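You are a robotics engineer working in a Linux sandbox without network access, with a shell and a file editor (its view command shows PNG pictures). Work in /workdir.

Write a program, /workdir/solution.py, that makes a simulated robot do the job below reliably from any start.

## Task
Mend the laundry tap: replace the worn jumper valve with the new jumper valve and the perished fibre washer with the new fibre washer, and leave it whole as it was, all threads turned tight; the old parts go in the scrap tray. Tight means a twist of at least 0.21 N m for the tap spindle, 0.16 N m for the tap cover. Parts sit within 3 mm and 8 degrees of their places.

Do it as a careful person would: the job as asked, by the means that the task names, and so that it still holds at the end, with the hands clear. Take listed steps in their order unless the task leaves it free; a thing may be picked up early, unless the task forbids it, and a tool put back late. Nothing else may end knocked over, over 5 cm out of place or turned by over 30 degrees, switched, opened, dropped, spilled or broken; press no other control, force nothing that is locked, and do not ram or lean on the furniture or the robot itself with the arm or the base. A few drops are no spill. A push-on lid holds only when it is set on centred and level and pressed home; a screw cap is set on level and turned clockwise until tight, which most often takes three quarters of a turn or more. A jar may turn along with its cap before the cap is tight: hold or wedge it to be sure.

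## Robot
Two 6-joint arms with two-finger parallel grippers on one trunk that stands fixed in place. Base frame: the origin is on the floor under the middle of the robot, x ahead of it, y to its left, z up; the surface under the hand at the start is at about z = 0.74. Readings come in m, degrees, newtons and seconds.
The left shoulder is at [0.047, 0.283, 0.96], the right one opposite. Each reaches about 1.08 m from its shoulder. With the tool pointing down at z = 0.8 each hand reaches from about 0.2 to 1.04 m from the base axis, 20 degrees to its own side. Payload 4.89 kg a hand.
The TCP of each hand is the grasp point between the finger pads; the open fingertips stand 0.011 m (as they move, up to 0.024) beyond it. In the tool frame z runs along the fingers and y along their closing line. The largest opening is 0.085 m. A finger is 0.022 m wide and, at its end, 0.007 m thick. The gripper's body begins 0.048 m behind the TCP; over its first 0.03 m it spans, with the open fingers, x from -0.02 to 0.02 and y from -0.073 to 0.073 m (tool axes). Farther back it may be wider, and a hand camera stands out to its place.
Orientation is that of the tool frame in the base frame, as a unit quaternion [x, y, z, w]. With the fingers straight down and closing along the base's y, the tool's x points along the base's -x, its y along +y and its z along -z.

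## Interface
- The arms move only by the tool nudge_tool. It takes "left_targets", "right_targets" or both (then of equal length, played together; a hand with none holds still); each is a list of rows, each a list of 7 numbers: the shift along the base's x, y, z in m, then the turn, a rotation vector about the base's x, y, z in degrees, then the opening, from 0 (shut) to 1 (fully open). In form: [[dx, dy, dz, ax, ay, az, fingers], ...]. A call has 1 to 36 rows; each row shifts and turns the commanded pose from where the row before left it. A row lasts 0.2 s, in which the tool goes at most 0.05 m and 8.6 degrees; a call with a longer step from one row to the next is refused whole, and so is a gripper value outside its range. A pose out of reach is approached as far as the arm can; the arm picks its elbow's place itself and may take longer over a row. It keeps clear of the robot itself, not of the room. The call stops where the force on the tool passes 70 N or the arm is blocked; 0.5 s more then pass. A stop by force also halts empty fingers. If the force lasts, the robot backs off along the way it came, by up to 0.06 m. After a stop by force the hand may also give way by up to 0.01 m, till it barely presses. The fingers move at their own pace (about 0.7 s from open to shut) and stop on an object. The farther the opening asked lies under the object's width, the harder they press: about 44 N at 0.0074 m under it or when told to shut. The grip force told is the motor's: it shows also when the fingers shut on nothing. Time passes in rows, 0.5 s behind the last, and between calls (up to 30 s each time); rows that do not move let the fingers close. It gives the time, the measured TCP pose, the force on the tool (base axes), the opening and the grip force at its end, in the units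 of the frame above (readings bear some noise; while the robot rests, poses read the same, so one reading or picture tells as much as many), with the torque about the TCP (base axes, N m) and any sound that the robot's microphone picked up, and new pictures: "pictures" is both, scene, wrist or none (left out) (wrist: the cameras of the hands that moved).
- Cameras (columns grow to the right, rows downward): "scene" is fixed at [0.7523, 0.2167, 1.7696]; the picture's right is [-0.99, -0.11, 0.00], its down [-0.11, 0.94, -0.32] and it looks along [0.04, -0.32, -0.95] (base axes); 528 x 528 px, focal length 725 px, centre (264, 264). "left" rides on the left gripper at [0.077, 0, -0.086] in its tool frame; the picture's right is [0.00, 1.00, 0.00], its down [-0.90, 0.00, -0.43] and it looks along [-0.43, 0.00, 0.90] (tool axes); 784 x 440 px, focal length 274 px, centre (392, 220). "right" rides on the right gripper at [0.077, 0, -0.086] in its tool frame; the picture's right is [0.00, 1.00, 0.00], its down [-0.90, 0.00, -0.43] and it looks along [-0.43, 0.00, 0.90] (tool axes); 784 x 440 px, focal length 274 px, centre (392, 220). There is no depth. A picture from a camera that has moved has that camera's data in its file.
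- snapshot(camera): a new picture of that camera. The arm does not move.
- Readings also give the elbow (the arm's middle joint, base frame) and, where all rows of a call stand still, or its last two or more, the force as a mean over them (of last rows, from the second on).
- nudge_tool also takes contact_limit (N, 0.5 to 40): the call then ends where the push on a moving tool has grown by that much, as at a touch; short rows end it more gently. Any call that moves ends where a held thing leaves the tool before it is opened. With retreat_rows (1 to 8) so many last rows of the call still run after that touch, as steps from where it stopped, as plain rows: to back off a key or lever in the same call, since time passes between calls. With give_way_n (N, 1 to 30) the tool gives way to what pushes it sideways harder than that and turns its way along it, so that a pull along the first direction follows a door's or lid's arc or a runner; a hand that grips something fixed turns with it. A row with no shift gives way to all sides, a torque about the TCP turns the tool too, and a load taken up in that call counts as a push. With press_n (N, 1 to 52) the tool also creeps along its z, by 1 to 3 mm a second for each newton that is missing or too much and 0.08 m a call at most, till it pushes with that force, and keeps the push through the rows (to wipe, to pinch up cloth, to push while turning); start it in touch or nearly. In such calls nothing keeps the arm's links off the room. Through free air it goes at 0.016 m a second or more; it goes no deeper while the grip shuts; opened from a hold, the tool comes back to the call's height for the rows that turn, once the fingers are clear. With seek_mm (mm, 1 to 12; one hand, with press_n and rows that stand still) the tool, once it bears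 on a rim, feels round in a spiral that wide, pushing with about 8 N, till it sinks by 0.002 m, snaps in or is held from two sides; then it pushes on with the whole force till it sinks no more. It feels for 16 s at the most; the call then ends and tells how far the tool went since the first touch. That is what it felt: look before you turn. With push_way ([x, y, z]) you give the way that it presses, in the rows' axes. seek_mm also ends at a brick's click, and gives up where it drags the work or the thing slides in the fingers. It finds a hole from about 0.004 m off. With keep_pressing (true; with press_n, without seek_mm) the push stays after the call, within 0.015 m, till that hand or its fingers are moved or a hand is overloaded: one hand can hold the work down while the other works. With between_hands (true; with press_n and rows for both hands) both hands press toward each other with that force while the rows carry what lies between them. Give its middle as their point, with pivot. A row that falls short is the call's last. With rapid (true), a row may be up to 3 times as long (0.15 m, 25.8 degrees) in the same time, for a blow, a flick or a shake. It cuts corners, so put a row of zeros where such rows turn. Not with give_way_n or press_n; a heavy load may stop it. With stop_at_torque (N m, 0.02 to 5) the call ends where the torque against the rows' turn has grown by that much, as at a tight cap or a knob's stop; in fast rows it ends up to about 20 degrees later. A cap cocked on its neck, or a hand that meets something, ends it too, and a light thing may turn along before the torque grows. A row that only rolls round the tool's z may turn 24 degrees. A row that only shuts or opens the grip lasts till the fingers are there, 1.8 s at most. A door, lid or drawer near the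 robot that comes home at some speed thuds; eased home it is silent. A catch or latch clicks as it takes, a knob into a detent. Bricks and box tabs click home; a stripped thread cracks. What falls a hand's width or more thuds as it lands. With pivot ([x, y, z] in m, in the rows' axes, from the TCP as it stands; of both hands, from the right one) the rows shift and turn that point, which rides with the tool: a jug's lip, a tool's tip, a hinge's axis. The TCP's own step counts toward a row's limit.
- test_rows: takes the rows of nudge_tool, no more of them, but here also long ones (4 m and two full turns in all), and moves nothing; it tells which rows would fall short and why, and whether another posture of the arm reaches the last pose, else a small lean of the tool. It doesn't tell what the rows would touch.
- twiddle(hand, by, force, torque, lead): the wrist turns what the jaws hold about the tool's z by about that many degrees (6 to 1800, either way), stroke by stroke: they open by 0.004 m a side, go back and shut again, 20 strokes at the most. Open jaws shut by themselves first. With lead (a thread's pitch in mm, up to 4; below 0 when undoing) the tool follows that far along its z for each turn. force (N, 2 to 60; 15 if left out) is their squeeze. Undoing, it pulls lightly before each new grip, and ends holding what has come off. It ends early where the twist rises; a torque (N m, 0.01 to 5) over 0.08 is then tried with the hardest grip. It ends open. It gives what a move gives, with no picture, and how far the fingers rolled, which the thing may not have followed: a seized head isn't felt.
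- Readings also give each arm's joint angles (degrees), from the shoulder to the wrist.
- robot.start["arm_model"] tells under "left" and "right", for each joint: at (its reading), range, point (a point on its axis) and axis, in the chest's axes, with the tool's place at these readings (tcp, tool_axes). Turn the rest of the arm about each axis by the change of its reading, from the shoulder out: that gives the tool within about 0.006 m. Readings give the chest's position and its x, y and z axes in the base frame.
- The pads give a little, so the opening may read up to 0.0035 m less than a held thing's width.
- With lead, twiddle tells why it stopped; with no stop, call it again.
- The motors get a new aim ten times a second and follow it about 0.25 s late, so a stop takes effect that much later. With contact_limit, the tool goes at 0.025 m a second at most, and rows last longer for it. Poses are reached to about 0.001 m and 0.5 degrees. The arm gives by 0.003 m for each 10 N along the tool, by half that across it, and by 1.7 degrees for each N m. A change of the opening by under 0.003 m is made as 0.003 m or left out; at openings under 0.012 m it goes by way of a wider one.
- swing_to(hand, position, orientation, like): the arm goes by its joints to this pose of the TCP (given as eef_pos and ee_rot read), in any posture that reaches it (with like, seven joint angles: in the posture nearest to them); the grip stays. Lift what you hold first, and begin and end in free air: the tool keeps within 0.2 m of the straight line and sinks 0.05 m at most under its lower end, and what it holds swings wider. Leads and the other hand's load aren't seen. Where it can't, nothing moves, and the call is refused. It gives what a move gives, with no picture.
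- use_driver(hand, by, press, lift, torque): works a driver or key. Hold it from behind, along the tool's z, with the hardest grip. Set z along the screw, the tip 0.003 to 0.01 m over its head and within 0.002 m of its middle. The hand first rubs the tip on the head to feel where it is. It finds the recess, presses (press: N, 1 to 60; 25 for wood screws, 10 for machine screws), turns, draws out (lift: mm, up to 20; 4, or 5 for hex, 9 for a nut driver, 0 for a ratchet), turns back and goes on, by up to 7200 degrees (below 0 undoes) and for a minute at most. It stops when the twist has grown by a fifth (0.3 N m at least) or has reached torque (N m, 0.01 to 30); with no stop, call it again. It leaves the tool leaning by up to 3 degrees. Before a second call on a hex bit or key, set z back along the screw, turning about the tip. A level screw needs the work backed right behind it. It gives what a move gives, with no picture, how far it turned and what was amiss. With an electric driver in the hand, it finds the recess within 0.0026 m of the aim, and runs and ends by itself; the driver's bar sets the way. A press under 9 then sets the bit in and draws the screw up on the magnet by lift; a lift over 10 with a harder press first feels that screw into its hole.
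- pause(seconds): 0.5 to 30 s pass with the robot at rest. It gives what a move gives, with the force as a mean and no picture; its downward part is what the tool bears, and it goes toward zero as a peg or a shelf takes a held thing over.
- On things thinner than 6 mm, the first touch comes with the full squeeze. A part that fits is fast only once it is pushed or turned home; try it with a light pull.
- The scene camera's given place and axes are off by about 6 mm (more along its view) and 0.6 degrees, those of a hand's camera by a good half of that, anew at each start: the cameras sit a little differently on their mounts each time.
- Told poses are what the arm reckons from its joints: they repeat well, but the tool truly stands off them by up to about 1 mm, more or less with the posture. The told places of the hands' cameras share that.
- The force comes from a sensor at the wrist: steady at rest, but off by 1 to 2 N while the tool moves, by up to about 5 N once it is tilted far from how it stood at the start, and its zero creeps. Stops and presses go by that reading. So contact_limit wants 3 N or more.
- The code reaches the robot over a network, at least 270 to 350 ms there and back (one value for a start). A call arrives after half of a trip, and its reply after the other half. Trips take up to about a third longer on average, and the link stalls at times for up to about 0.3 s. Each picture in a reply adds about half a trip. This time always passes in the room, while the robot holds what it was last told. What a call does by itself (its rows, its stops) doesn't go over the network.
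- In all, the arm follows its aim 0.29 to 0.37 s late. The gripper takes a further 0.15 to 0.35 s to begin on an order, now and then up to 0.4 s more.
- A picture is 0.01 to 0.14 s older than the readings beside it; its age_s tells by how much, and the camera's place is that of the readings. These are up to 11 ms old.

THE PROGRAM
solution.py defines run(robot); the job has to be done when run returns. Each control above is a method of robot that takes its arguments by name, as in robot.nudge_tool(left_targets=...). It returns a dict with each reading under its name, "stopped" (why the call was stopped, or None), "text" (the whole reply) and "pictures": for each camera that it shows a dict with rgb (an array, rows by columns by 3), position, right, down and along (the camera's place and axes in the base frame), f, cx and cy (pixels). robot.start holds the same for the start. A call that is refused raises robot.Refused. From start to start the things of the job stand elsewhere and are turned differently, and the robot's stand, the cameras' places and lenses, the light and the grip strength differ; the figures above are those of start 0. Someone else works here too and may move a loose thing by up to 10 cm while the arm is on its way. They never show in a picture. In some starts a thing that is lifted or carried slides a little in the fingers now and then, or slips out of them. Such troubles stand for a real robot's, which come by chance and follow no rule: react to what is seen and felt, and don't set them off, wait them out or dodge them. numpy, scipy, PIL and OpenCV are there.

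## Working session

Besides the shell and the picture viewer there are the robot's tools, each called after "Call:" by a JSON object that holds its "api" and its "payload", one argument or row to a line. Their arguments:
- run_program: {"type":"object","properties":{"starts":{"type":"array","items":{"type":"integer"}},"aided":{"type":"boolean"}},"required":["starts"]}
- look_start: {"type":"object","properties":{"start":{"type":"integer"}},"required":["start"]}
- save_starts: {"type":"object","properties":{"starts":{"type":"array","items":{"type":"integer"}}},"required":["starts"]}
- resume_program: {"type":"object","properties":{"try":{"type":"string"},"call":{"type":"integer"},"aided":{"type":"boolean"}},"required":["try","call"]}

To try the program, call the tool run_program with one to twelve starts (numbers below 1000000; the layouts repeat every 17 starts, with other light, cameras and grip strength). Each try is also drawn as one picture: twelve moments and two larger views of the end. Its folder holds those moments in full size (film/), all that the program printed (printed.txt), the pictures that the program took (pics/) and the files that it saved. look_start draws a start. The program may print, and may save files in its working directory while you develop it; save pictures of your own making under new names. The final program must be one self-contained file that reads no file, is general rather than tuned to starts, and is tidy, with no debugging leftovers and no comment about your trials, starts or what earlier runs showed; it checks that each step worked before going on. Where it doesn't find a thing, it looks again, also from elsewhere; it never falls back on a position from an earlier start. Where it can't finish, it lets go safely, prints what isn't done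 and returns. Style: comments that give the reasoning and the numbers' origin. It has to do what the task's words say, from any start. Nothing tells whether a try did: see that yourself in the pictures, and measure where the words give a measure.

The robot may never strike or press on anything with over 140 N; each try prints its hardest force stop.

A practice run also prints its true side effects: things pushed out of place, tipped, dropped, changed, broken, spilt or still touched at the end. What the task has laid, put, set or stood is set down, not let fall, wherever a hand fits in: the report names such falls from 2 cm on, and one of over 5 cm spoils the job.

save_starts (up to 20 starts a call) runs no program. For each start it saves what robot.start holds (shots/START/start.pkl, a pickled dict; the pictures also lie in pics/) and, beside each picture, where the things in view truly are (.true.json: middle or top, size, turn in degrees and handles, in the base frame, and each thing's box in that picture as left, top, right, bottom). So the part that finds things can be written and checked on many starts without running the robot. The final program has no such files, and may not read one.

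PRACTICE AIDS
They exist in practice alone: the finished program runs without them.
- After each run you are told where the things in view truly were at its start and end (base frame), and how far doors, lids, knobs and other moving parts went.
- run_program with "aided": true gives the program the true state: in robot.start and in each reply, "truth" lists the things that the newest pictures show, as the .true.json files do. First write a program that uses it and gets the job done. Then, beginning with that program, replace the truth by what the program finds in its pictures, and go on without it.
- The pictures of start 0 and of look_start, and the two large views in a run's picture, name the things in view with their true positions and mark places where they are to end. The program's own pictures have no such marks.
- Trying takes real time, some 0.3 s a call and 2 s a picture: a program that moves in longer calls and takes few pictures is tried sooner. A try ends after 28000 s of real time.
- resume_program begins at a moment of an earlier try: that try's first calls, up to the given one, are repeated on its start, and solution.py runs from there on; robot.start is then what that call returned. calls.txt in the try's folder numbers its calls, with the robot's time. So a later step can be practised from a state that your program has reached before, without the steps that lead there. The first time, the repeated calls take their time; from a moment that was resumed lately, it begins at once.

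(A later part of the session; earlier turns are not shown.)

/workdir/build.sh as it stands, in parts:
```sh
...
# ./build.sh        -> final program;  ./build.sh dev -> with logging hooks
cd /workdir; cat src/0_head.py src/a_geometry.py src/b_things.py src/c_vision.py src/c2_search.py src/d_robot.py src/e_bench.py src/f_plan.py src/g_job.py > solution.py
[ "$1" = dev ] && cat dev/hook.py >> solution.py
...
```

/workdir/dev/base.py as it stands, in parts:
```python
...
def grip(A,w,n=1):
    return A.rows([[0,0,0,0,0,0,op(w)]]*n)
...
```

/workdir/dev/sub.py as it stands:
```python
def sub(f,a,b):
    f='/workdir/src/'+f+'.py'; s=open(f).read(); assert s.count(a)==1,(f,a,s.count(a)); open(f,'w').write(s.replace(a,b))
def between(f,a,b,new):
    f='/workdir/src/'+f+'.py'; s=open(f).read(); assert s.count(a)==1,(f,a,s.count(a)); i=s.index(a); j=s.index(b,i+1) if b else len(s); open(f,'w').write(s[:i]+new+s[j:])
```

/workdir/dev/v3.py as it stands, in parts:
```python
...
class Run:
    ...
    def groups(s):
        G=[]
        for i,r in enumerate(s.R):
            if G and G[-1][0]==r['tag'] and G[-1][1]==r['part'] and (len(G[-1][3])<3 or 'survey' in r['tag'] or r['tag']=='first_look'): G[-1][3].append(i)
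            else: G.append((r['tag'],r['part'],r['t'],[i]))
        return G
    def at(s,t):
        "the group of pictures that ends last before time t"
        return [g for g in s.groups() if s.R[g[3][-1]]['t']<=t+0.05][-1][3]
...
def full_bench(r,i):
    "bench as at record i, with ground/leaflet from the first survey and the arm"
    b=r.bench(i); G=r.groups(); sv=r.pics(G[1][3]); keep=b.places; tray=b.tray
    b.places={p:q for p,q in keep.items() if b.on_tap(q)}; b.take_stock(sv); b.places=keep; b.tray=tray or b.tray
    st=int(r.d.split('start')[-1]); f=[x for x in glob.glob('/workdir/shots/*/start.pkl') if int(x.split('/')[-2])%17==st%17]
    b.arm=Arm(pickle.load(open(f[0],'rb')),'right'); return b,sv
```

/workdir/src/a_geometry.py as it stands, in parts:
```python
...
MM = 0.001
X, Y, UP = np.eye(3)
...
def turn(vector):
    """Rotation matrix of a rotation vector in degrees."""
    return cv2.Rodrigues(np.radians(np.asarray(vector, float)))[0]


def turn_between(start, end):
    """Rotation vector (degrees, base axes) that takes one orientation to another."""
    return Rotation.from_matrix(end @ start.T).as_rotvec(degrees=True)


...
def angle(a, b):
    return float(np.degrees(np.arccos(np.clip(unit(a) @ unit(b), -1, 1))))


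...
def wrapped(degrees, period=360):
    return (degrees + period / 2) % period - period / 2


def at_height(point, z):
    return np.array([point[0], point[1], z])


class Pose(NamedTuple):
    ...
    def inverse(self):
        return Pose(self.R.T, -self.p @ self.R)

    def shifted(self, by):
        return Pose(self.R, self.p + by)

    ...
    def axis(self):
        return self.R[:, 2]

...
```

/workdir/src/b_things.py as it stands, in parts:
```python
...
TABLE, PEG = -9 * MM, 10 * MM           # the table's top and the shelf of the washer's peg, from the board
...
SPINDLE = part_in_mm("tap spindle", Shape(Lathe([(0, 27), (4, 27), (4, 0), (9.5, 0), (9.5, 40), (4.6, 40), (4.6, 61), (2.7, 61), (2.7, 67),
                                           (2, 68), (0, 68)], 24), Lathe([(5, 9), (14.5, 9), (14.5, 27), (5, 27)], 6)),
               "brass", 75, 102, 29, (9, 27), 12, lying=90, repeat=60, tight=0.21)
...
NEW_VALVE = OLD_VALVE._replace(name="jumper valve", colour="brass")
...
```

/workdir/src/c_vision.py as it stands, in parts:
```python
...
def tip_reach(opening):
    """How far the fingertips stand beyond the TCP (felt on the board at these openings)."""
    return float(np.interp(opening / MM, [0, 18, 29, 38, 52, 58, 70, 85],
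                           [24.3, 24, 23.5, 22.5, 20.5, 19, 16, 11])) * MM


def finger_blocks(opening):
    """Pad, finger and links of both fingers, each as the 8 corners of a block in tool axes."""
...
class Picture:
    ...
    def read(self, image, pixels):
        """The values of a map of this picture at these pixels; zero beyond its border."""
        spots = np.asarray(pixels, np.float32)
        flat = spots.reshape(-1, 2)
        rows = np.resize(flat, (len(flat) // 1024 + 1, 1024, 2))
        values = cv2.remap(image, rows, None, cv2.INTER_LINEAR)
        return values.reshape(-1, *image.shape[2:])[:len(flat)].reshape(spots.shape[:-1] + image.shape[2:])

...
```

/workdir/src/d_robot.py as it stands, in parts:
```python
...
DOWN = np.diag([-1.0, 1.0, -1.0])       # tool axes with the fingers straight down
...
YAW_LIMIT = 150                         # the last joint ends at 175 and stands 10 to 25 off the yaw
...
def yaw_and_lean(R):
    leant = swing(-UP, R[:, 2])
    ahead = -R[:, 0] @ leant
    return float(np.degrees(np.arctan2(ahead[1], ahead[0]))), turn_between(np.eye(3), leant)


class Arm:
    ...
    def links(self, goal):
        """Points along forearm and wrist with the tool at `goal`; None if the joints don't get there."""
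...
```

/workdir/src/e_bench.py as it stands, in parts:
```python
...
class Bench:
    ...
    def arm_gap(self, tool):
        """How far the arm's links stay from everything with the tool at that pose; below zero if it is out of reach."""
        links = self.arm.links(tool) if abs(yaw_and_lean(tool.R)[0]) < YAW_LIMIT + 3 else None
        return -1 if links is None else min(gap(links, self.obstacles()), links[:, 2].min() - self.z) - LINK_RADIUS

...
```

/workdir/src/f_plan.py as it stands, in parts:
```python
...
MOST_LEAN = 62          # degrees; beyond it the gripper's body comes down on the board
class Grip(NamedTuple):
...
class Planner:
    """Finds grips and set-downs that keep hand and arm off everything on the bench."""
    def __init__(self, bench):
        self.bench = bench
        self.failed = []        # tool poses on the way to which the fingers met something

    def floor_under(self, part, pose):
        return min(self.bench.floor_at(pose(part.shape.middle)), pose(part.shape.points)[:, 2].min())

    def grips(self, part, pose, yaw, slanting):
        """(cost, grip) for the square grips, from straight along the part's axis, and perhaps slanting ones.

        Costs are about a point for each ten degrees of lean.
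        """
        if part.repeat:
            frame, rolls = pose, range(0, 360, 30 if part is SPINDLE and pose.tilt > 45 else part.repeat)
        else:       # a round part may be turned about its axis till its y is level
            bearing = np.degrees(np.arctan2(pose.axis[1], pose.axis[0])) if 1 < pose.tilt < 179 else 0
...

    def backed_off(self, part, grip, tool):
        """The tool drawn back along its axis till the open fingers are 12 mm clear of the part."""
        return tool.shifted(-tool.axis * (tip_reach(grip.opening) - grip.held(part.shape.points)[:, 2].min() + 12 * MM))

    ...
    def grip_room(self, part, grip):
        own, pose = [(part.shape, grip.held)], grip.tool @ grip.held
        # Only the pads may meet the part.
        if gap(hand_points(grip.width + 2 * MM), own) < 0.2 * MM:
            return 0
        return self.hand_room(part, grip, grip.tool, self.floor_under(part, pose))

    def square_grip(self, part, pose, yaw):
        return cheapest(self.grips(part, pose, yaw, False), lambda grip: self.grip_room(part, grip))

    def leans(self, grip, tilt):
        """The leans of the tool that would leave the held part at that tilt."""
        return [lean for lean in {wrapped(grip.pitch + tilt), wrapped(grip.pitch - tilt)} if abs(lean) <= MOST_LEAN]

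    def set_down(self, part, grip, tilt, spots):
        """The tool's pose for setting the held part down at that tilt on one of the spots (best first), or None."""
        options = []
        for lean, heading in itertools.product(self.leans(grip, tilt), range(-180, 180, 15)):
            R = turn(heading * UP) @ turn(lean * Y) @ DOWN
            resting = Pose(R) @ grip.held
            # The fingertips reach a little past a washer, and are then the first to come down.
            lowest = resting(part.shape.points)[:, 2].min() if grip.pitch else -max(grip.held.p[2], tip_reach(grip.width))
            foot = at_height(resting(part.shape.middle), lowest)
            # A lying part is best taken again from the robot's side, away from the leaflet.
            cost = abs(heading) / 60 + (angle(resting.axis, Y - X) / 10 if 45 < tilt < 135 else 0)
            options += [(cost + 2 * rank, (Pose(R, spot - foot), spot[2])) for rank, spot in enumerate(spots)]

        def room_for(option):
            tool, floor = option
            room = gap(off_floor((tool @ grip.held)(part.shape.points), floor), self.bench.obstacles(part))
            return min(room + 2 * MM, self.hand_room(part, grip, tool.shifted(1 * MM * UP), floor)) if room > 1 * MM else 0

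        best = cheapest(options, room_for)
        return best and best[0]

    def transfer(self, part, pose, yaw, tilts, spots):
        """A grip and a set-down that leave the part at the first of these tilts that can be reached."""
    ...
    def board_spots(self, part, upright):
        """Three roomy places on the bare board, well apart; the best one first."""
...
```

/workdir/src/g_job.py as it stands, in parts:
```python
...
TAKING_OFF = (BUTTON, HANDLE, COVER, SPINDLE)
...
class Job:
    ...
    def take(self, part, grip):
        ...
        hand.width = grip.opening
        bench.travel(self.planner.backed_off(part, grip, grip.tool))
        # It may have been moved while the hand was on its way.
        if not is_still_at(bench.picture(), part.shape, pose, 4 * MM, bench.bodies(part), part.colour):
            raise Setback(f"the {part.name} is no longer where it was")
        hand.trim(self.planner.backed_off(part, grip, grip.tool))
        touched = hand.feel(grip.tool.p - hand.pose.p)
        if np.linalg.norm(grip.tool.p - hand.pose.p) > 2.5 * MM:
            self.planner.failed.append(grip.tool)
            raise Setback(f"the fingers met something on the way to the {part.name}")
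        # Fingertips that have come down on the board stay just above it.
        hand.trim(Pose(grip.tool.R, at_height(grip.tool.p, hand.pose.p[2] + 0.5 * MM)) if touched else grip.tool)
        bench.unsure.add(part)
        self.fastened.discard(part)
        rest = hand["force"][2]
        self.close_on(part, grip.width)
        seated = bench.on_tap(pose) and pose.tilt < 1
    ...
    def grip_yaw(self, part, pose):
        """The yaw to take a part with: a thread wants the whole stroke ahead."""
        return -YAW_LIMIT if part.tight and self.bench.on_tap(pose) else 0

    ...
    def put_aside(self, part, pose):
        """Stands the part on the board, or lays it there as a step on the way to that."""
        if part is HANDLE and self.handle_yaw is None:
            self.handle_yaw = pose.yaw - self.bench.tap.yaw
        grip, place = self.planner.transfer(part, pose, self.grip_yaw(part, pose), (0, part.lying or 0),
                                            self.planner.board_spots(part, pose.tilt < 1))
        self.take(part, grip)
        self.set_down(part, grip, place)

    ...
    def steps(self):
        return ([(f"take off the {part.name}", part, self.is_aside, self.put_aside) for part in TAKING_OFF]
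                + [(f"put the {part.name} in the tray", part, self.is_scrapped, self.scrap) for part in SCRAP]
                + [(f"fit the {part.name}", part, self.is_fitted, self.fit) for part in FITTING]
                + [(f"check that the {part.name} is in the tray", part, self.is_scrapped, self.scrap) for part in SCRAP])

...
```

Call:
{"api": "run_program", "payload": {
  "starts": [17,26,32,20,21,22,23,24],
  "aided": true
}}

```text
start 17: the program ran to its end; ended at 1184 s after 622 calls; force stops 0; side effects: none; picture: runs/030_start17/film.png
truly, at the start (base frame, m): jumper valve middle [0.699, -0.196, 0.767], turned -31.0 degrees; fibre washer middle [0.555, -0.018, 0.76], turned -180.0 degrees; cross handle middle [0.82, -0.068, 0.875], turned -180.0 degrees; tap spindle middle [0.82, -0.068, 0.858], turned -180.0 degrees; tap cover middle [0.82, -0.068, 0.838], turned 180.0 degrees; tap button middle [0.82, -0.068, 0.891], turned -180.0 degrees; tap scrap top [0.593, -0.2, 0.753], turned 76.0 degrees; scrap tray middle [0.593, -0.2, 0.76], turned 76.0 degrees
truly, at the end (base frame, m): jumper valve middle [0.821, -0.069, 0.833], turned -30.0 degrees; fibre washer middle [0.82, -0.068, 0.831], turned -180.0 degrees; cross handle middle [0.82, -0.068, 0.875], turned -180.0 degrees; tap spindle middle [0.82, -0.068, 0.858], turned -134.0 degrees; tap cover middle [0.82, -0.068, 0.838], turned -123.0 degrees; tap button middle [0.82, -0.068, 0.891], turned -179.0 degrees; worn jumper valve middle [0.563, -0.192, 0.771], turned -179.0 degrees; perished fibre washer middle [0.605, -0.203, 0.754], turned -150.0 degrees; tap scrap top [0.593, -0.2, 0.753], turned 76.0 degrees; scrap tray middle [0.593, -0.2, 0.76],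 turned 76.0 degrees; tap body middle [0.839, -0.068, 0.79], turned -179.0 degrees; tap board middle [0.82, -0.093, 0.753], turned 180.0 degrees; apricot towel middle [0.364, -0.07, 0.759], its own corners [[0.454, 0.016, 0.747], [0.271, 0.012, 0.747], [0.283, -0.165, 0.792], [0.456, -0.172, 0.747]], 30% lying open; towel basket middle [0.365, -0.078, 0.757], turned -180.0 degrees; tap leaflet middle [0.903, -0.37, 0.873], turned 174.0 degrees
Setback: the tap spindle has slid in the fingers
The tap is mended.

start 26: the program ran to its end; ended at 796 s after 421 calls; force stops 0; side effects: none; picture: runs/030_start26/film.png
truly, at the start (base frame, m): jumper valve middle [0.688, -0.369, 0.746], turned -163.0 degrees; fibre washer middle [0.555, -0.118, 0.76], turned 180.0 degrees; cross handle middle [0.82, -0.168, 0.875], turned -180.0 degrees; tap spindle middle [0.82, -0.168, 0.858], turned -180.0 degrees; tap cover middle [0.82, -0.168, 0.838], turned 180.0 degrees; tap button middle [0.82, -0.168, 0.891], turned -180.0 degrees; tap scrap top [0.558, -0.248, 0.753], turned 180.0 degrees; tap leaflet middle [0.85, -0.515, 0.873], turned -169.0 degrees
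truly, at the end (base frame, m): jumper valve middle [0.823, -0.282, 0.755], turned 59.0 degrees; fibre washer middle [0.555, -0.118, 0.76], turned -180.0 degrees; cross handle middle [0.67, -0.126, 0.759], turned -180.0 degrees; tap spindle middle [0.755, -0.279, 0.783], turned 90.0 degrees; tap cover middle [0.682, -0.267, 0.772], turned 91.0 degrees; tap button middle [0.692, -0.198, 0.755], turned 155.0 degrees; worn jumper valve middle [0.557, -0.218, 0.771], turned 173.0 degrees; perished fibre washer middle [0.558, -0.26, 0.754], turned 135.0 degrees; tap scrap top [0.558, -0.248, 0.753], turned 180.0 degrees; tap body middle [0.839, -0.168, 0.79], turned -180.0 degrees; tap board middle [0.82, -0.193, 0.753], turned -180.0 degrees; tap leaflet middle [0.85, -0.515, 0.873], turned -169.0 degrees; scrap tray middle [0.558, -0.248, 0.76], turned 180.0 degrees
Stopped, as the jumper valve couldn't be brought to its place. Not done: fit the jumper valve; fit the fibre washer; fit the tap spindle; fit the tap

start 32: the program ran to its end; ended at 1074 s after 559 calls; force stops 0; side effects: none; picture: runs/030_start32/film.png
truly, at the start (base frame, m): jumper valve middle [0.481, -0.162, 0.757], turned 99.0 degrees; fibre washer middle [0.555, -0.118, 0.76], turned -180.0 degrees; cross handle middle [0.82, -0.168, 0.875], turned -180.0 degrees; tap spindle middle [0.82, -0.168, 0.858], turned -180.0 degrees; tap cover middle [0.82, -0.168, 0.838], turned 180.0 degrees; tap button middle [0.82, -0.168, 0.891], turned -180.0 degrees; tap scrap top [0.592, -0.3, 0.753], turned 89.0 degrees; tap leaflet middle [0.785, -0.515, 0.873], turned -180.0 degrees; scrap tray middle [0.592, -0.3, 0.76], turned 89.0 degrees; apricot towel middle [0.364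, -0.17, 0.759], its own corners [[0.454, -0.084, 0.747], [0.27, -0.088, 0.747], [0.283, -0.265, 0.792], [0.456, -0.272, 0.747]], 30% lying open
truly, at the end (base frame, m): jumper valve middle [0.821, -0.168, 0.833], turned 26.0 degrees; fibre washer middle [0.82, -0.169, 0.831], turned 179.0 degrees; cross handle middle [0.82, -0.168, 0.875], turned -180.0 degrees; tap cover middle [0.82, -0.168, 0.838], turned -122.0 degrees; tap button middle [0.82, -0.168, 0.891], turned -166.0 degrees; worn jumper valve middle [0.622, -0.3, 0.771], turned 180.0 degrees; perished fibre washer middle [0.58, -0.299, 0.754], turned 135.0 degrees; tap scrap top [0.592, -0.3, 0.753], turned 89.0 degrees; scrap tray middle [0.592, -0.3, 0.76], turned 89.0 degrees; tap leaflet middle [0.785, -0.515, 0.873], turned -180.0 degrees; tap body middle [0.839, -0.168, 0.79], turned 180.0 degrees; tap board middle [0.82, -0.193, 0.753], turned 180.0 degrees; apricot towel middle [0.364, -0.17, 0.759], its own corners [[0.454, -0.084, 0.747], [0.27, -0.088, 0.747], [0.283, -0.265, 0.792], [0.456, -0.272, 0.747]], 30% lying open; towel basket middle [0.365, -0.178, 0.757], turned -180.0 degrees
The tap is mended.

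start 20: the program ran to its end; ended at 1046 s after 569 calls; force stops 0; side effects: none; picture: runs/030_start20/film.png
truly, at the start (base frame, m): jumper valve middle [0.65, -0.15, 0.767], turned -98.0 degrees; fibre washer middle [0.555, -0.068, 0.76], turned -180.0 degrees; cross handle middle [0.82, -0.118, 0.875], turned -180.0 degrees; tap spindle middle [0.82, -0.118, 0.858], turned -180.0 degrees; tap cover middle [0.82, -0.118, 0.838], turned 180.0 degrees; tap button middle [0.82, -0.118, 0.891], turned -180.0 degrees; tap scrap top [0.558, -0.198, 0.753], turned 180.0 degrees; tap leaflet middle [0.728, -0.429, 0.873], turned 177.0 degrees; scrap tray middle [0.558, -0.198, 0.76], turned 180.0 degrees; tap body middle [0.839, -0.118, 0.79], turned 180.0 degrees; tap board middle [0.82, -0.143, 0.753], turned 180.0 degrees
truly, at the end (base frame, m): jumper valve middle [0.821, -0.117, 0.833], turned -93.0 degrees; fibre washer middle [0.82, -0.118, 0.831], turned 168.0 degrees; cross handle middle [0.821, -0.118, 0.875], turned 180.0 degrees; tap cover middle [0.82, -0.118, 0.838], turned -121.0 degrees; tap button middle [0.82, -0.118, 0.891], turned -159.0 degrees; worn jumper valve middle [0.559, -0.168, 0.771], turned -180.0 degrees; perished fibre washer middle [0.559, -0.21, 0.754], turned 135.0 degrees; tap scrap top [0.558, -0.198, 0.753], turned 180.0 degrees; scrap tray middle [0.558, -0.198, 0.76], turned 180.0 degrees; apricot towel middle [0.364, -0.12, 0.759], its own corners [[0.454, -0.034, 0.747], [0.271, -0.038, 0.747], [0.283, -0.215, 0.792], [0.456, -0.222, 0.747]], 30% lying open; towel basket middle [0.365, -0.128, 0.757], turned -180.0 degrees; tap leaflet middle [0.728, -0.429, 0.873], turned 177.0 degrees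; tap body middle [0.839, -0.118, 0.79], turned 180.0 degrees; tap board middle [0.82, -0.143, 0.753], turned 180.0 degrees
The tap is mended.

start 21: the program ran to its end; ended at 1099 s after 561 calls; force stops 0; side effects: none; picture: runs/030_start21/film.png
truly, at the start (base frame, m): jumper valve middle [0.842, -0.261, 0.767], turned 52.0 degrees; fibre washer middle [0.555, -0.118, 0.76], turned -180.0 degrees; cross handle middle [0.82, -0.168, 0.875], turned -180.0 degrees; tap spindle middle [0.82, -0.168, 0.858], turned -180.0 degrees; tap cover middle [0.82, -0.168, 0.838], turned 180.0 degrees; tap button middle [0.82, -0.168, 0.891], turned -180.0 degrees; tap scrap top [0.699, -0.306, 0.753], turned 92.0 degrees; tap leaflet middle [0.694, -0.549, 0.873], turned 162.0 degrees; scrap tray middle [0.699, -0.306, 0.76], turned 92.0 degrees
truly, at the end (base frame, m): fibre washer middle [0.821, -0.168, 0.831], turned 179.0 degrees; cross handle middle [0.82, -0.168, 0.875], turned -180.0 degrees; tap cover middle [0.82, -0.168, 0.838], turned -124.0 degrees; tap button middle [0.82, -0.168, 0.891], turned -180.0 degrees; worn jumper valve middle [0.73, -0.305, 0.771], turned -180.0 degrees; perished fibre washer middle [0.687, -0.305, 0.754], turned 135.0 degrees; tap scrap top [0.699, -0.306, 0.753], turned 92.0 degrees; scrap tray middle [0.699, -0.306, 0.76], turned 92.0 degrees; tap body middle [0.839, -0.168, 0.79], turned 180.0 degrees; tap board middle [0.82, -0.193, 0.753], turned 180.0 degrees; tap leaflet middle [0.694, -0.549, 0.873], turned 162.0 degrees; apricot towel middle [0.364, -0.17, 0.759], its own corners [[0.454, -0.084, 0.747], [0.271, -0.088, 0.747], [0.283, -0.265, 0.792], [0.456, -0.272, 0.747]],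 30% lying open; towel basket middle [0.365, -0.178, 0.757], turned -180.0 degrees
The tap is mended.

start 22: the program ran to its end; ended at 1078 s after 541 calls; force stops 0; side effects: none; picture: runs/030_start22/film.png
truly, at the start (base frame, m): jumper valve middle [0.666, -0.131, 0.767], turned -4.0 degrees; fibre washer middle [0.555, -0.068, 0.76], turned -180.0 degrees; cross handle middle [0.82, -0.118, 0.875], turned -180.0 degrees; tap spindle middle [0.82, -0.118, 0.858], turned -180.0 degrees; tap cover middle [0.82, -0.118, 0.838], turned 180.0 degrees; tap button middle [0.82, -0.118, 0.891], turned -180.0 degrees; tap scrap top [0.645, -0.246, 0.753], turned 117.0 degrees; tap leaflet middle [0.825, -0.443, 0.873], turned 176.0 degrees; scrap tray middle [0.645, -0.246, 0.76], turned 117.0 degrees
truly, at the end (base frame, m): jumper valve middle [0.821, -0.118, 0.833], turned -4.0 degrees; fibre washer middle [0.82, -0.117, 0.831], turned 180.0 degrees; cross handle middle [0.821, -0.118, 0.875], turned 180.0 degrees; tap cover middle [0.82, -0.118, 0.838], turned -122.0 degrees; tap button middle [0.82, -0.118, 0.891], turned -179.0 degrees; worn jumper valve middle [0.672, -0.232, 0.771], turned -179.0 degrees; perished fibre washer middle [0.635, -0.251, 0.754], turned 165.0 degrees; tap scrap top [0.645, -0.246, 0.753], turned 117.0 degrees; scrap tray middle [0.645, -0.246, 0.76], turned 117.0 degrees; tap leaflet middle [0.825, -0.443, 0.873], turned 176.0 degrees; tap body middle [0.839, -0.118, 0.79], turned 180.0 degrees; tap board middle [0.82, -0.143, 0.753], turned 180.0 degrees; apricot towel middle [0.364, -0.12, 0.759], its own corners [[0.454, -0.034, 0.747], [0.271, -0.038, 0.747], [0.283, -0.215, 0.792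], [0.456, -0.222, 0.747]], 30% lying open; towel basket middle [0.365, -0.128, 0.757], turned -180.0 degrees
The tap is mended.

start 23: the program ran to its end; ended at 1076 s after 562 calls; force stops 0; side effects: none; picture: runs/030_start23/film.png
truly, at the start (base frame, m): jumper valve middle [0.845, -0.26, 0.767], turned -13.0 degrees; fibre washer middle [0.555, -0.118, 0.76], turned -180.0 degrees; cross handle middle [0.82, -0.168, 0.875], turned -180.0 degrees; tap cover middle [0.82, -0.168, 0.838], turned 180.0 degrees; tap button middle [0.82, -0.168, 0.891], turned -180.0 degrees; tap scrap top [0.603, -0.268, 0.753], turned 31.0 degrees; scrap tray middle [0.603, -0.268, 0.76], turned 31.0 degrees; apricot towel middle [0.364, -0.17, 0.759], its own corners [[0.454, -0.084, 0.747], [0.271, -0.088, 0.747], [0.283, -0.265, 0.792], [0.456, -0.272, 0.747]], 30% lying open; towel basket middle [0.365, -0.178, 0.757], turned -180.0 degrees; tap leaflet middle [0.809, -0.512, 0.873], turned 172.0 degrees
truly, at the end (base frame, m): fibre washer middle [0.821, -0.168, 0.831], turned -178.0 degrees; cross handle middle [0.82, -0.168, 0.875], turned -179.0 degrees; tap spindle middle [0.82, -0.168, 0.858], turned -140.0 degrees; tap cover middle [0.82, -0.168, 0.838], turned -139.0 degrees; tap button middle [0.82, -0.168, 0.891], turned -179.0 degrees; worn jumper valve middle [0.589, -0.243, 0.771], turned 180.0 degrees; perished fibre washer middle [0.609, -0.278, 0.754], turned 164.0 degrees; tap scrap top [0.603, -0.268, 0.753], turned 31.0 degrees; scrap tray middle [0.603, -0.268, 0.76], turned 31.0 degrees; tap body middle [0.839, -0.168, 0.79], turned 180.0 degrees; tap board middle [0.82, -0.193, 0.753], turned 180.0 degrees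; tap leaflet middle [0.809, -0.512, 0.873], turned 172.0 degrees; apricot towel middle [0.364, -0.17, 0.759], its own corners [[0.454, -0.084, 0.747], [0.271, -0.088, 0.747], [0.283, -0.265, 0.792], [0.456, -0.272, 0.747]], 30% lying open; towel basket middle [0.365, -0.178, 0.757], turned -180.0 degrees
Setback: the tap cover has slid in the fingers
The tap is mended.

start 24: the program ran to its end; ended at 1130 s after 582 calls; force stops 0; side effects: none; picture: runs/030_start24/film.png
truly, at the start (base frame, m): jumper valve middle [0.567, -0.299, 0.767], turned -126.0 degrees; fibre washer middle [0.555, -0.168, 0.76], turned -180.0 degrees; cross handle middle [0.82, -0.218, 0.875], turned -180.0 degrees; tap spindle middle [0.82, -0.218, 0.858], turned -180.0 degrees; tap cover middle [0.82, -0.218, 0.838], turned 180.0 degrees; tap button middle [0.82, -0.218, 0.891], turned -180.0 degrees; tap scrap top [0.654, -0.24, 0.753], turned -7.0 degrees; tap leaflet middle [0.779, -0.597, 0.873], turned -166.0 degrees; scrap tray middle [0.654, -0.24, 0.76], turned -7.0 degrees
truly, at the end (base frame, m): jumper valve middle [0.821, -0.218, 0.833], turned -126.0 degrees; fibre washer middle [0.821, -0.217, 0.831], turned 166.0 degrees; cross handle middle [0.821, -0.218, 0.875], turned -180.0 degrees; tap spindle middle [0.821, -0.218, 0.858], turned -122.0 degrees; tap cover middle [0.821, -0.218, 0.838], turned -122.0 degrees; tap button middle [0.821, -0.218, 0.891], turned -180.0 degrees; worn jumper valve middle [0.659, -0.209, 0.771], turned -165.0 degrees; perished fibre washer middle [0.653, -0.252, 0.754], turned -150.0 degrees; tap scrap top [0.654, -0.24, 0.753], turned -7.0 degrees; scrap tray middle [0.654, -0.24, 0.76],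 turned -7.0 degrees; tap body middle [0.839, -0.218, 0.79], turned -180.0 degrees; tap board middle [0.82, -0.243, 0.753], turned 180.0 degrees; apricot towel middle [0.364, -0.22, 0.759], its own corners [[0.454, -0.134, 0.747], [0.271, -0.138, 0.747], [0.283, -0.315, 0.792], [0.456, -0.322, 0.747]], 30% lying open; towel basket middle [0.365, -0.228, 0.757], turned -180.0 degrees; tap leaflet middle [0.779, -0.597, 0.873], turned -166.0 degrees
Setback: stopped in row 8 (right hand): the held thing left the tool; the commanded pose is now the measured one
The tap is mended.
```

```bash
cd /workdir; sed -n '/fit jumper/,$p' runs/030_start26/log.txt | cut -c1-200 | head -90
```

```text
 499.8 ===== fit jumper valve
 509.3    seen? True jumper valve [510.86 0.61 1539.17 0.61] at [-132.7 -183.1 -0.1] tilt 101 yaw 77 ERR [-0.3 -0.5 0.0] true tilt 101
 509.3    seen? True jumper valve [510.86 0.61 1539.17 0.61] at [-132.7 -183.1 -0.1] tilt 101 yaw 77 ERR [-0.3 -0.5 0.0] true tilt 101
 509.3 found jumper valve at [-132.7 -183.1 -0.1] tilt 101 yaw 77 ERR [-0.3 -0.5 0.0] true tilt 101 cpu 1.2
 509.3 plan grip [-132.2 -205.2 17.0] yaw -89 lean [5 0] pitch -96 open 22 place [1.0 -111.0 27.0] yaw 135 lean [-4 -4] cpu 0.8
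 516.2    still True brass tol 4 near 99 best 99
 519.1    feel False [-132.0 -205.2 17.7] yaw -89 F [0.1 -0.1 0.1] Tz 0.01 w 22.7
 520.8    closed [-132.0 -205.2 17.7] yaw -89 F [0.2 0.0 0.1] Tz 0.01 w 6.5
 523.2    feel False [-131.8 -204.9 42.9] yaw -89 F [0.3 -0.1 -0.7] Tz -0.01 w 6.5
 530.5    feel True [0.5 -111.1 26.6] yaw 135 F [-0.1 -0.3 -0.9] Tz 0.01 w 6.5
 542.1    seen? True jumper valve [518.02 0.50 1622.82 0.57] at [15.4 -126.7 9.5] tilt 102 yaw -69 ERR [0.1 -0.8 0.3] true tilt 101
 542.1    seen? True jumper valve [511.20 0.52 1618.14 0.57] at [15.3 -126.6 9.3] tilt 102 yaw -35 ERR [0.0 -0.7 0.1] true tilt 101
 542.1 found jumper valve at [15.3 -126.6 9.3] tilt 102 yaw -35 ERR [0.0 -0.7 0.1] true tilt 101 cpu 1.5
 542.1 plan grip [-0.3 -110.7 26.1] yaw -46 lean [-4 -4] pitch 96 open 22 place [1.0 -111.0 27.0] yaw -45 lean [-4 -4] cpu 0.9
 548.5    still True brass tol 4 near 124 best 124
 554.9    feel False [-0.4 -110.4 25.6] yaw -46 F [0.0 -0.5 0.0] Tz 0.02 w 22.4
 556.6    closed [-0.5 -110.4 25.6] yaw -46 F [-0.1 -0.4 0.1] Tz 0.01 w 6.5
 559.0    feel False [-0.6 -110.3 50.8] yaw -46 F [-0.1 -0.2 -1.5] Tz -0.01 w 6.5
 564.0    feel True [0.9 -111.1 25.7] yaw -45 F [0.4 -0.4 -0.3] Tz 0.00 w 6.5
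 576.4    seen? True jumper valve [535.63 0.53 1620.18 0.56] at [17.1 -126.5 9.0] tilt 102 yaw -46 ERR [0.4 -1.0 -0.3] true tilt 101
 576.4    seen? True jumper valve [535.63 0.53 1620.18 0.56] at [17.1 -126.5 9.0] tilt 102 yaw -46 ERR [0.4 -1.0 -0.3] true tilt 101
 576.4 found jumper valve at [17.1 -126.5 9.0] tilt 102 yaw -46 ERR [0.4 -1.0 -0.3] true tilt 101 cpu 1.7
 576.4 plan grip [0.9 -111.0 25.6] yaw -44 lean [-4 -5] pitch 96 open 22 place [1.0 -111.0 27.0] yaw -45 lean [-4 -4] cpu 0.9
 583.7    still True brass tol 4 near 138 best 138
 590.1    feel False [1.0 -111.8 25.5] yaw -44 F [-0.1 0.0 -0.5] Tz 0.00 w 22.4
 595.0    closed [0.8 -110.3 25.7] yaw -44 F [0.1 -0.9 -0.3] Tz 0.00 w 6.5
 597.4    feel False [0.8 -110.4 50.9] yaw -44 F [0.3 -0.1 -1.8] Tz -0.02 w 6.5
 602.3    feel True [0.9 -111.4 25.8] yaw -45 F [0.4 -0.2 0.1] Tz 0.02 w 6.5
 614.6    seen? True jumper valve [516.28 0.53 1626.06 0.57] at [16.4 -127.1 9.2] tilt 101 yaw -49 ERR [-0.2 -0.4 0.3] true tilt 101
 614.6    seen? True jumper valve [540.00 0.54 1626.82 0.57] at [16.4 -127.0 9.5] tilt 102 yaw -61 ERR [-0.1 -0.3 0.3] true tilt 101
 614.6 found jumper valve at [16.4 -127.0 9.5] tilt 102 yaw -61 ERR [-0.1 -0.3 0.3] true tilt 101 cpu 1.5
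 614.6 plan grip [0.5 -111.3 26.2] yaw -45 lean [-4 -4] pitch 96 open 22 place [1.0 -111.0 27.0] yaw -45 lean [-4 -4] cpu 0.8
 621.7    still True brass tol 4 near 138 best 138
 626.8    feel False [0.8 -111.2 26.6] yaw -45 F [0.2 0.1 -0.7] Tz 0.00 w 21.9
 628.5    closed [0.8 -111.2 26.6] yaw -45 F [0.1 -0.2 -0.5] Tz 0.00 w 6.5
 630.8    feel False [1.0 -111.1 51.7] yaw -45 F [-0.3 -0.3 -1.4] Tz -0.02 w 6.5
 635.6    feel True [0.9 -111.0 26.6] yaw -45 F [0.3 -0.3 -0.3] Tz 0.01 w 6.5
 647.9    seen? True jumper valve [517.18 0.51 1618.63 0.55] at [16.0 -126.7 9.1] tilt 102 yaw -67 ERR [-0.5 -1.0 0.0] true tilt 101
 647.9    seen? True jumper valve [517.18 0.51 1618.63 0.55] at [16.0 -126.7 9.1] tilt 102 yaw -67 ERR [-0.5 -1.0 0.0] true tilt 101
 647.9 found jumper valve at [16.0 -126.7 9.1] tilt 102 yaw -67 ERR [-0.5 -1.0 0.0] true tilt 101 cpu 1.6
 647.9 plan grip [0.2 -111.1 26.0] yaw -45 lean [-4 -4] pitch 96 open 22 place [1.0 -111.0 27.0] yaw -45 lean [-4 -4] cpu 0.8
 654.8    still True brass tol 4 near 124 best 124
 661.6    feel False [-0.1 -110.3 26.0] yaw -45 F [0.1 -0.5 -0.7] Tz -0.01 w 21.9
 666.6    closed [-0.2 -110.3 25.2] yaw -45 F [0.3 -0.9 -0.6] Tz -0.01 w 6.5
 669.0    feel False [0.3 -110.6 50.4] yaw -45 F [-0.1 -0.3 -1.4] Tz 0.00 w 6.5
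 673.9    feel True [0.8 -111.0 25.1] yaw -45 F [-0.3 -0.3 0.0] Tz 0.00 w 6.5
 686.5    seen? True jumper valve [516.84 0.53 1617.96 0.59] at [16.5 -127.6 9.0] tilt 102 yaw -76 ERR [0.2 -0.8 -0.1] true tilt 101
 686.5    seen? True jumper valve [534.24 0.55 1619.01 0.59] at [16.5 -127.6 9.3] tilt 103 yaw -47 ERR [0.1 -0.9 -0.1] true tilt 101
 686.5 found jumper valve at [16.5 -127.6 9.3] tilt 103 yaw -47 ERR [0.1 -0.9 -0.1] true tilt 101 cpu 1.7
 686.5 plan grip [0.6 -111.6 25.8] yaw -45 lean [-5 -5] pitch 96 open 22 place [1.0 -111.0 27.0] yaw -45 lean [-4 -4] cpu 0.9
 693.9    still True brass tol 4 near 125 best 125
 696.9    feel False [0.6 -111.4 25.2] yaw -45 F [0.4 -0.4 -0.7] Tz 0.00 w 22.4
 698.6    closed [0.6 -111.3 25.4] yaw -45 F [0.0 -0.1 -0.5] Tz 0.00 w 6.5
 701.0    feel False [0.5 -111.2 51.0] yaw -45 F [-0.2 -0.1 -1.6] Tz -0.02 w 6.5
 705.8    feel True [1.3 -111.2 25.7] yaw -45 F [0.3 0.1 0.4] Tz -0.01 w 6.5
 718.2    seen? True jumper valve [533.27 0.57 1618.37 0.58] at [16.6 -127.2 9.4] tilt 102 yaw -43 ERR [0.2 -0.3 0.2] true tilt 101
 718.2    seen? True jumper valve [539.26 0.58 1620.62 0.58] at [16.6 -127.2 9.5] tilt 103 yaw -57 ERR [0.2 -0.3 0.2] true tilt 101
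 718.2 found jumper valve at [16.6 -127.2 9.5] tilt 103 yaw -57 ERR [0.2 -0.3 0.2] true tilt 101 cpu 1.6
 718.2 plan grip [0.8 -111.2 26.1] yaw -45 lean [-5 -5] pitch 96 open 22 place [1.0 -111.0 27.0] yaw -45 lean [-4 -4] cpu 0.9
 725.5    still True brass tol 4 near 130 best 130
 731.8    feel False [0.7 -110.5 26.3] yaw -45 F [-0.1 -0.1 0.4] Tz 0.00 w 22.4
 736.8    closed [0.3 -111.2 25.7] yaw -45 F [0.5 -0.4 -1.1] Tz -0.02 w 6.5
 739.2    feel False [0.8 -111.4 51.1] yaw -45 F [-0.5 -0.1 -1.3] Tz -0.01 w 6.5
 744.1    feel True [1.1 -110.9 26.0] yaw -45 F [0.5 0.3 0.3] Tz 0.00 w 6.5
 756.6    seen? True jumper valve [516.74 0.53 1617.72 0.54] at [17.1 -126.1 9.0] tilt 102 yaw -72 ERR [-0.5 -0.5 -0.1] true tilt 101
 756.6    seen? True jumper valve [534.34 0.56 1617.94 0.53] at [17.0 -126.1 9.3] tilt 102 yaw -44 ERR [-0.5 -0.6 0.0] true tilt 101
 756.6 found jumper valve at [17.0 -126.1 9.3] tilt 102 yaw -44 ERR [-0.5 -0.6 0.0] true tilt 101 cpu 1.7
 756.6 plan grip [1.0 -110.5 25.9] yaw -44 lean [-4 -5] pitch 96 open 22 place [1.0 -111.0 27.0] yaw -45 lean [-4 -4] cpu 0.9
 763.9    still True brass tol 4 near 119 best 119
 770.2    feel False [0.6 -110.1 26.6] yaw -44 F [0.1 -0.2 -0.6] Tz -0.01 w 22.4
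 775.3    closed [1.4 -110.7 26.7] yaw -44 F [0.0 -0.4 -0.9] Tz -0.01 w 6.5
 777.6    feel False [1.7 -110.6 51.9] yaw -44 F [0.1 -0.2 -1.3] Tz -0.02 w 6.5
 782.4    feel True [0.1 -111.2 26.4] yaw -45 F [-0.1 -0.1 -0.8] Tz -0.01 w 6.5
Stopped, as the jumper valve couldn't be brought to its place. Not done: fit the jumper valve; fit the fibre washer; fit the tap spindle; fit the tap cover; fit the cross handle; fit the tap button; c
 785.5 recover [-1.0 -109.5 52.0] yaw -45 F [-0.2 -0.3 -1.6] Tz -0.01 w 22.7
 789.5    feel False [-2.9 -107.4 81.3] yaw -45 F [-0.1 0.1 -1.2] Tz -0.02 w 34.8
 796.0 cpu total 46
```

```bash
cd /workdir; python - <<'E'
exec(open('/workdir/dev/sub.py').read())
between('f_plan',"    def grips(self","    def backed_off(",'''    def shyness(self, tool):
        """The cost of going again where the hand has been to no avail."""
        return 10 * sum(np.linalg.norm(tool.p - other.p) < 0.02 and np.linalg.norm(turn_between(tool.R, other.R)) < 25
                        for other in self.tried)

    def grips(self, part, pose, yaw, slanting):
        """(cost, grip) for the square grips, from straight along the part's axis, and perhaps slanting ones.

        Costs are about a point for each ten degrees of lean.
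        """
        if part.repeat:
            frame, rolls = pose, range(0, 360, 30 if part is SPINDLE and pose.tilt > 45 else part.repeat)
        else:       # a round part may be turned about its axis till its y is level
            bearing = np.degrees(np.arctan2(pose.axis[1], pose.axis[0])) if 1 < pose.tilt < 179 else 0
            frame, rolls = Pose(turn(bearing * UP) @ turn(pose.tilt * Y), pose.p), range(0, 360, 15)
        band, floor = np.outer(np.arange(*part.band, 0.5 * MM), UP), self.floor_under(part, pose)
        for roll, pitch in itertools.product(rolls, range(-180, 180, 6) if slanting else [0]):
            R = turn((roll + 90) * UP) @ turn(pitch * Y) @ DOWN     # at no roll the fingers close along its x
            tool_yaw, lean = yaw_and_lean(frame.R @ R)
            if np.linalg.norm(lean) > MOST_LEAN or abs(tool_yaw) > YAW_LIMIT + 2:
                continue
            width = part.width / np.cos(np.radians(wrapped(roll, part.repeat or 15)))
            tip = tip_reach(width)
            places = [(0, (part.tips + tip) * UP)] if pitch == 0 else []
            if slanting:
                places += [(12 + abs(across) / 4, along * UP - R @ [across * MM, 0, tip - 12 * MM])
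                           for along in np.linspace(*part.band, 6)[1:-1] for across in (0, -6, 6)]
            for (cost, p), margin in itertools.product(places, (16, 9)):
                # The hand goes only as deep as the floor lets it.
                tool, tips = frame @ Pose(R, p), np.concatenate([finger_blocks(w)[:2, :4] for w in (width, width + margin * MM)])
                tool = tool.shifted(tool.axis * max(floor + 0.5 * MM - tool(tips)[..., 2].min(), 0) / tool.axis[2])
                held = tool.inverse() @ frame
                x, _, z = held(band).T
                touching = ((abs(x) < 10.5 * MM) & (z < tip - 1 * MM) & (z > tip - 34 * MM)).sum() * 0.5     # mm of its side
                if touching >= min(6, np.ptp(part.band) / MM / 2):
                    cost += (40 / touching + np.linalg.norm(lean) / 10 + abs(tool_yaw - yaw) / 60 + (16 - margin) / 4
                             + self.shyness(tool))
                    yield cost, Grip(tool, tool.inverse() @ pose, pitch, width, width + margin * MM)

''')
sub('f_plan',"self.failed = []        # tool poses on the way to which the fingers met something","self.tried = []         # tool poses that led nowhere")
sub('f_plan',"""            options += [(cost + 2 * rank, (Pose(R, spot - foot), spot[2])) for rank, spot in enumerate(spots)]
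""","""            options += [(cost + 2 * rank + self.shyness(Pose(R, spot - foot)), (Pose(R, spot - foot), spot[2]))
                        for rank, spot in enumerate(spots)]
""")
s=open('src/g_job.py').read().replace('planner.failed','planner.tried'); open('src/g_job.py','w').write(s)
sub('g_job',"""self.grip_yaw(part, pose), (0, part.lying or 0),
                                            self.planner.board_spots(part, pose.tilt < 1))
""","""self.grip_yaw(part, pose), (0, 12, part.lying or 0),
                                            self.planner.board_spots(part, pose.tilt < 1))
        if (place @ grip.held).tilt > 45:
            self.planner.tried.append(place)
""")
sub('g_job',"""        return ([(f"take off the {part.name}", part, self.is_aside, self.put_aside) for part in TAKING_OFF]
""","""        # A valve that lies is stood up first, while the board has the most room for that.
        return ([("stand the jumper valve ready", NEW_VALVE, self.is_aside, self.put_aside)]
                + [(f"take off the {part.name}", part, self.is_aside, self.put_aside) for part in TAKING_OFF]
""")
E
cat > dev/t_plan.py <<'E'
exec(open('/workdir/dev/v3.py').read())
def sim(b,part,pose,verbose=False):
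    pl=Planner(b); log=[]
    for k in range(5):
        b.places[part]=pose
        if pose.tilt<1 and pl.square_grip(part,pose,0): return k,log
        t=time.time()
        try: g,place=pl.transfer(part,pose,0,(0,12,part.lying or 0),pl.board_spots(part,pose.tilt<1))
        except Setback: log.append('NOWAY %.0fs'%(time.time()-t)); return -1,log
        new=place@g.held
        log.append('grip lean %.0f pitch %d -> %s lean %.0f tilt %.0f (%.0fs)'%(angle(g.tool.axis,-UP),g.pitch,np.round((new.p-b.tap.p)[:2]/MM),angle(place.axis,-UP),new.tilt,time.time()-t))
        if new.tilt>45: pl.tried.append(place)
        pose=new if new.tilt>20 else Pose(turn(new.yaw*UP),at_height(new.p,b.z))
    return -2,log
def lying(b,part,xy,bearing,tilt,roll=0):
    R=turn(bearing*UP)@turn(tilt*Y)@turn(roll*UP); pts=part.shape.points@R.T
    p=b.tap.p+np.append(xy,0)-at_height(R@part.shape.middle,0); fl=b.z+(TABLE if xy[1]<-0.17 else 0)
    return Pose(R,at_height(p,fl-pts[:,2].min()))
E
cat > /tmp/a.py <<'E'
exec(open('/workdir/dev/t_plan.py').read())
r=Run('030_start26'); idx=r.at(509.3); b,sv=full_bench(r,idx[-1]+1); keep=dict(b.places); pose=b.places[NEW_VALVE]
print(sim(b,NEW_VALVE,pose))
b0,sv=full_bench(r,r.groups()[3][3][0]); print(sim(b0,NEW_VALVE,pose))
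r=Run('030_start32'); b0,sv=full_bench(r,r.groups()[3][3][0]); print(sim(b0,NEW_VALVE,b0.places[NEW_VALVE]))
E
time python /tmp/a.py
```

```text
(-2, ['grip lean 1 pitch -102 -> [  16. -126.] lean 1 tilt 101 (1s)', 'grip lean 1 pitch 102 -> [  16. -126.] lean 1 tilt 101 (1s)', 'grip lean 31 pitch 132 -> [  16. -126.] lean 31 tilt 101 (1s)', 'grip lean 1 pitch 102 -> [  21. -119.] lean 1 tilt 101 (1s)', 'grip lean 31 pitch 132 -> [  21. -119.] lean 31 tilt 101 (1s)'])
(2, ['grip lean 1 pitch -102 -> [-137.   -3.] lean 1 tilt 101 (1s)', 'grip lean 53 pitch -48 -> [-149.    9.] lean 48 tilt 0 (1s)'])
(1, ['grip lean 7 pitch 54 -> [-167.    0.] lean 54 tilt 0 (8s)'])
real	0m24.315s
user	0m23.671s
sys	0m1.142s
```

```bash
cd /workdir; cat > /tmp/a.py <<'E'
exec(open('/workdir/dev/t_plan.py').read())
r=Run('030_start26'); idx=r.at(509.3); b,sv=full_bench(r,idx[-1]+1); pose=b.places[NEW_VALVE]
print({p.name:np.round((q.p-b.tap.p)/MM) for p,q in b.places.items()})
# reach map: lean 55, per heading (direction in which the tool points), both rolls
for x in (-0.25,-0.18,-0.1,0,0.07):
    row=[]
    for hd in range(0,360,30):
        ok=''
        for sgn in (1,-1):
            R=turn((hd+(180 if sgn>0 else 0))*UP)@turn(sgn*55*Y)@DOWN
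            t=Pose(R,b.tap.p+[x,-0.03,0.028])
            ok+= ('a' if sgn>0 else 'b') if (abs(yaw_and_lean(R)[0])<153 and b.arm.links(t) is not None) else '.'
            if sgn>0: pt=np.degrees(np.arctan2(t.axis[1],t.axis[0]))
        row.append('%4.0f:%s'%(pt,ok))
    print(x,' '.join(row))
pl=Planner(b); print([np.round((s-b.tap.p)/MM) for s in pl.board_spots(NEW_VALVE,False)])
G=[(c,g) for c,g in pl.grips(NEW_VALVE,pose,0,True) if pl.leans(g,0)]
from collections import Counter
print(Counter((g.pitch,round(yaw_and_lean(g.tool.R)[0]/10)*10,pl.grip_room(NEW_VALVE,g)>0.001, round(b.arm_gap(g.tool),2)) for c,g in G))
E
time python /tmp/a.py
```

```text
{'tap button': array([-128.,  -30.,   -0.]), 'cross handle': array([-150.,   42.,   -0.]), 'tap cover': array([-138.,  -99.,    0.]), 'tap spindle': array([ -65., -111.,    0.]), 'worn jumper valve': array([-263.,  -50.,    4.]), 'perished fibre washer': array([-262.,  -92.,    4.]), 'fibre washer': array([-266.,   50.,    9.]), 'jumper valve': array([-133., -183.,   -0.])}
-0.25   -0:.b   30:ab   60:ab   90:ab  120:ab  150:ab  180:a. -150:a. -120:ab  -90:ab  -60:ab  -30:ab
-0.18   -0:.b   30:ab   60:ab   90:ab  120:ab  150:ab  180:a. -150:a. -120:ab  -90:ab  -60:ab  -30:ab
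-0.1   -0:.b   30:ab   60:ab   90:ab  120:ab  150:ab  180:.. -150:.. -120:ab  -90:ab  -60:ab  -30:ab
0   -0:.b   30:ab   60:ab   90:ab  120:ab  150:..  180:.. -150:.. -120:..  -90:ab  -60:ab  -30:ab
0.07   -0:.b   30:ab   60:ab   90:ab  120:..  150:..  180:.. -150:.. -120:..  -90:..  -60:ab  -30:ab
[array([   4., -114.,    0.]), array([-170.,  -45.,    0.]), array([-206.,   72.,    0.]), array([-209.,   21.,    0.])]
Counter({(42, 90, False, np.float64(-0.06)): 6, (54, 90, False, np.float64(-0.06)): 6, (60, 90, False, np.float64(-0.05)): 6, (60, 90, False, np.float64(-0.06)): 6, (-60, -90, False, np.float64(-0.05)): 6, (-60, -90, False, np.float64(-0.06)): 6, (-54, -90, False, np.float64(-0.06)): 6, (-42, -90, False, np.float64(-0.06)): 6, (48, 90, False, np.float64(-0.06)): 4, (48, 90, False, np.float64(-0.07)): 4, (54, 90, False, np.float64(-0.07)): 4, (-54, -90, False, np.float64(-0.07)): 4, (-48, -90, False, np.float64(-0.06)): 4, (-48, -90, False, np.float64(-0.07)): 4, (42, 90, False, np.float64(-0.07)): 2, (-42, -90, False, np.float64(-0.07)): 2})
real	0m4.924s
user	0m4.742s
sys	0m0.534s
```

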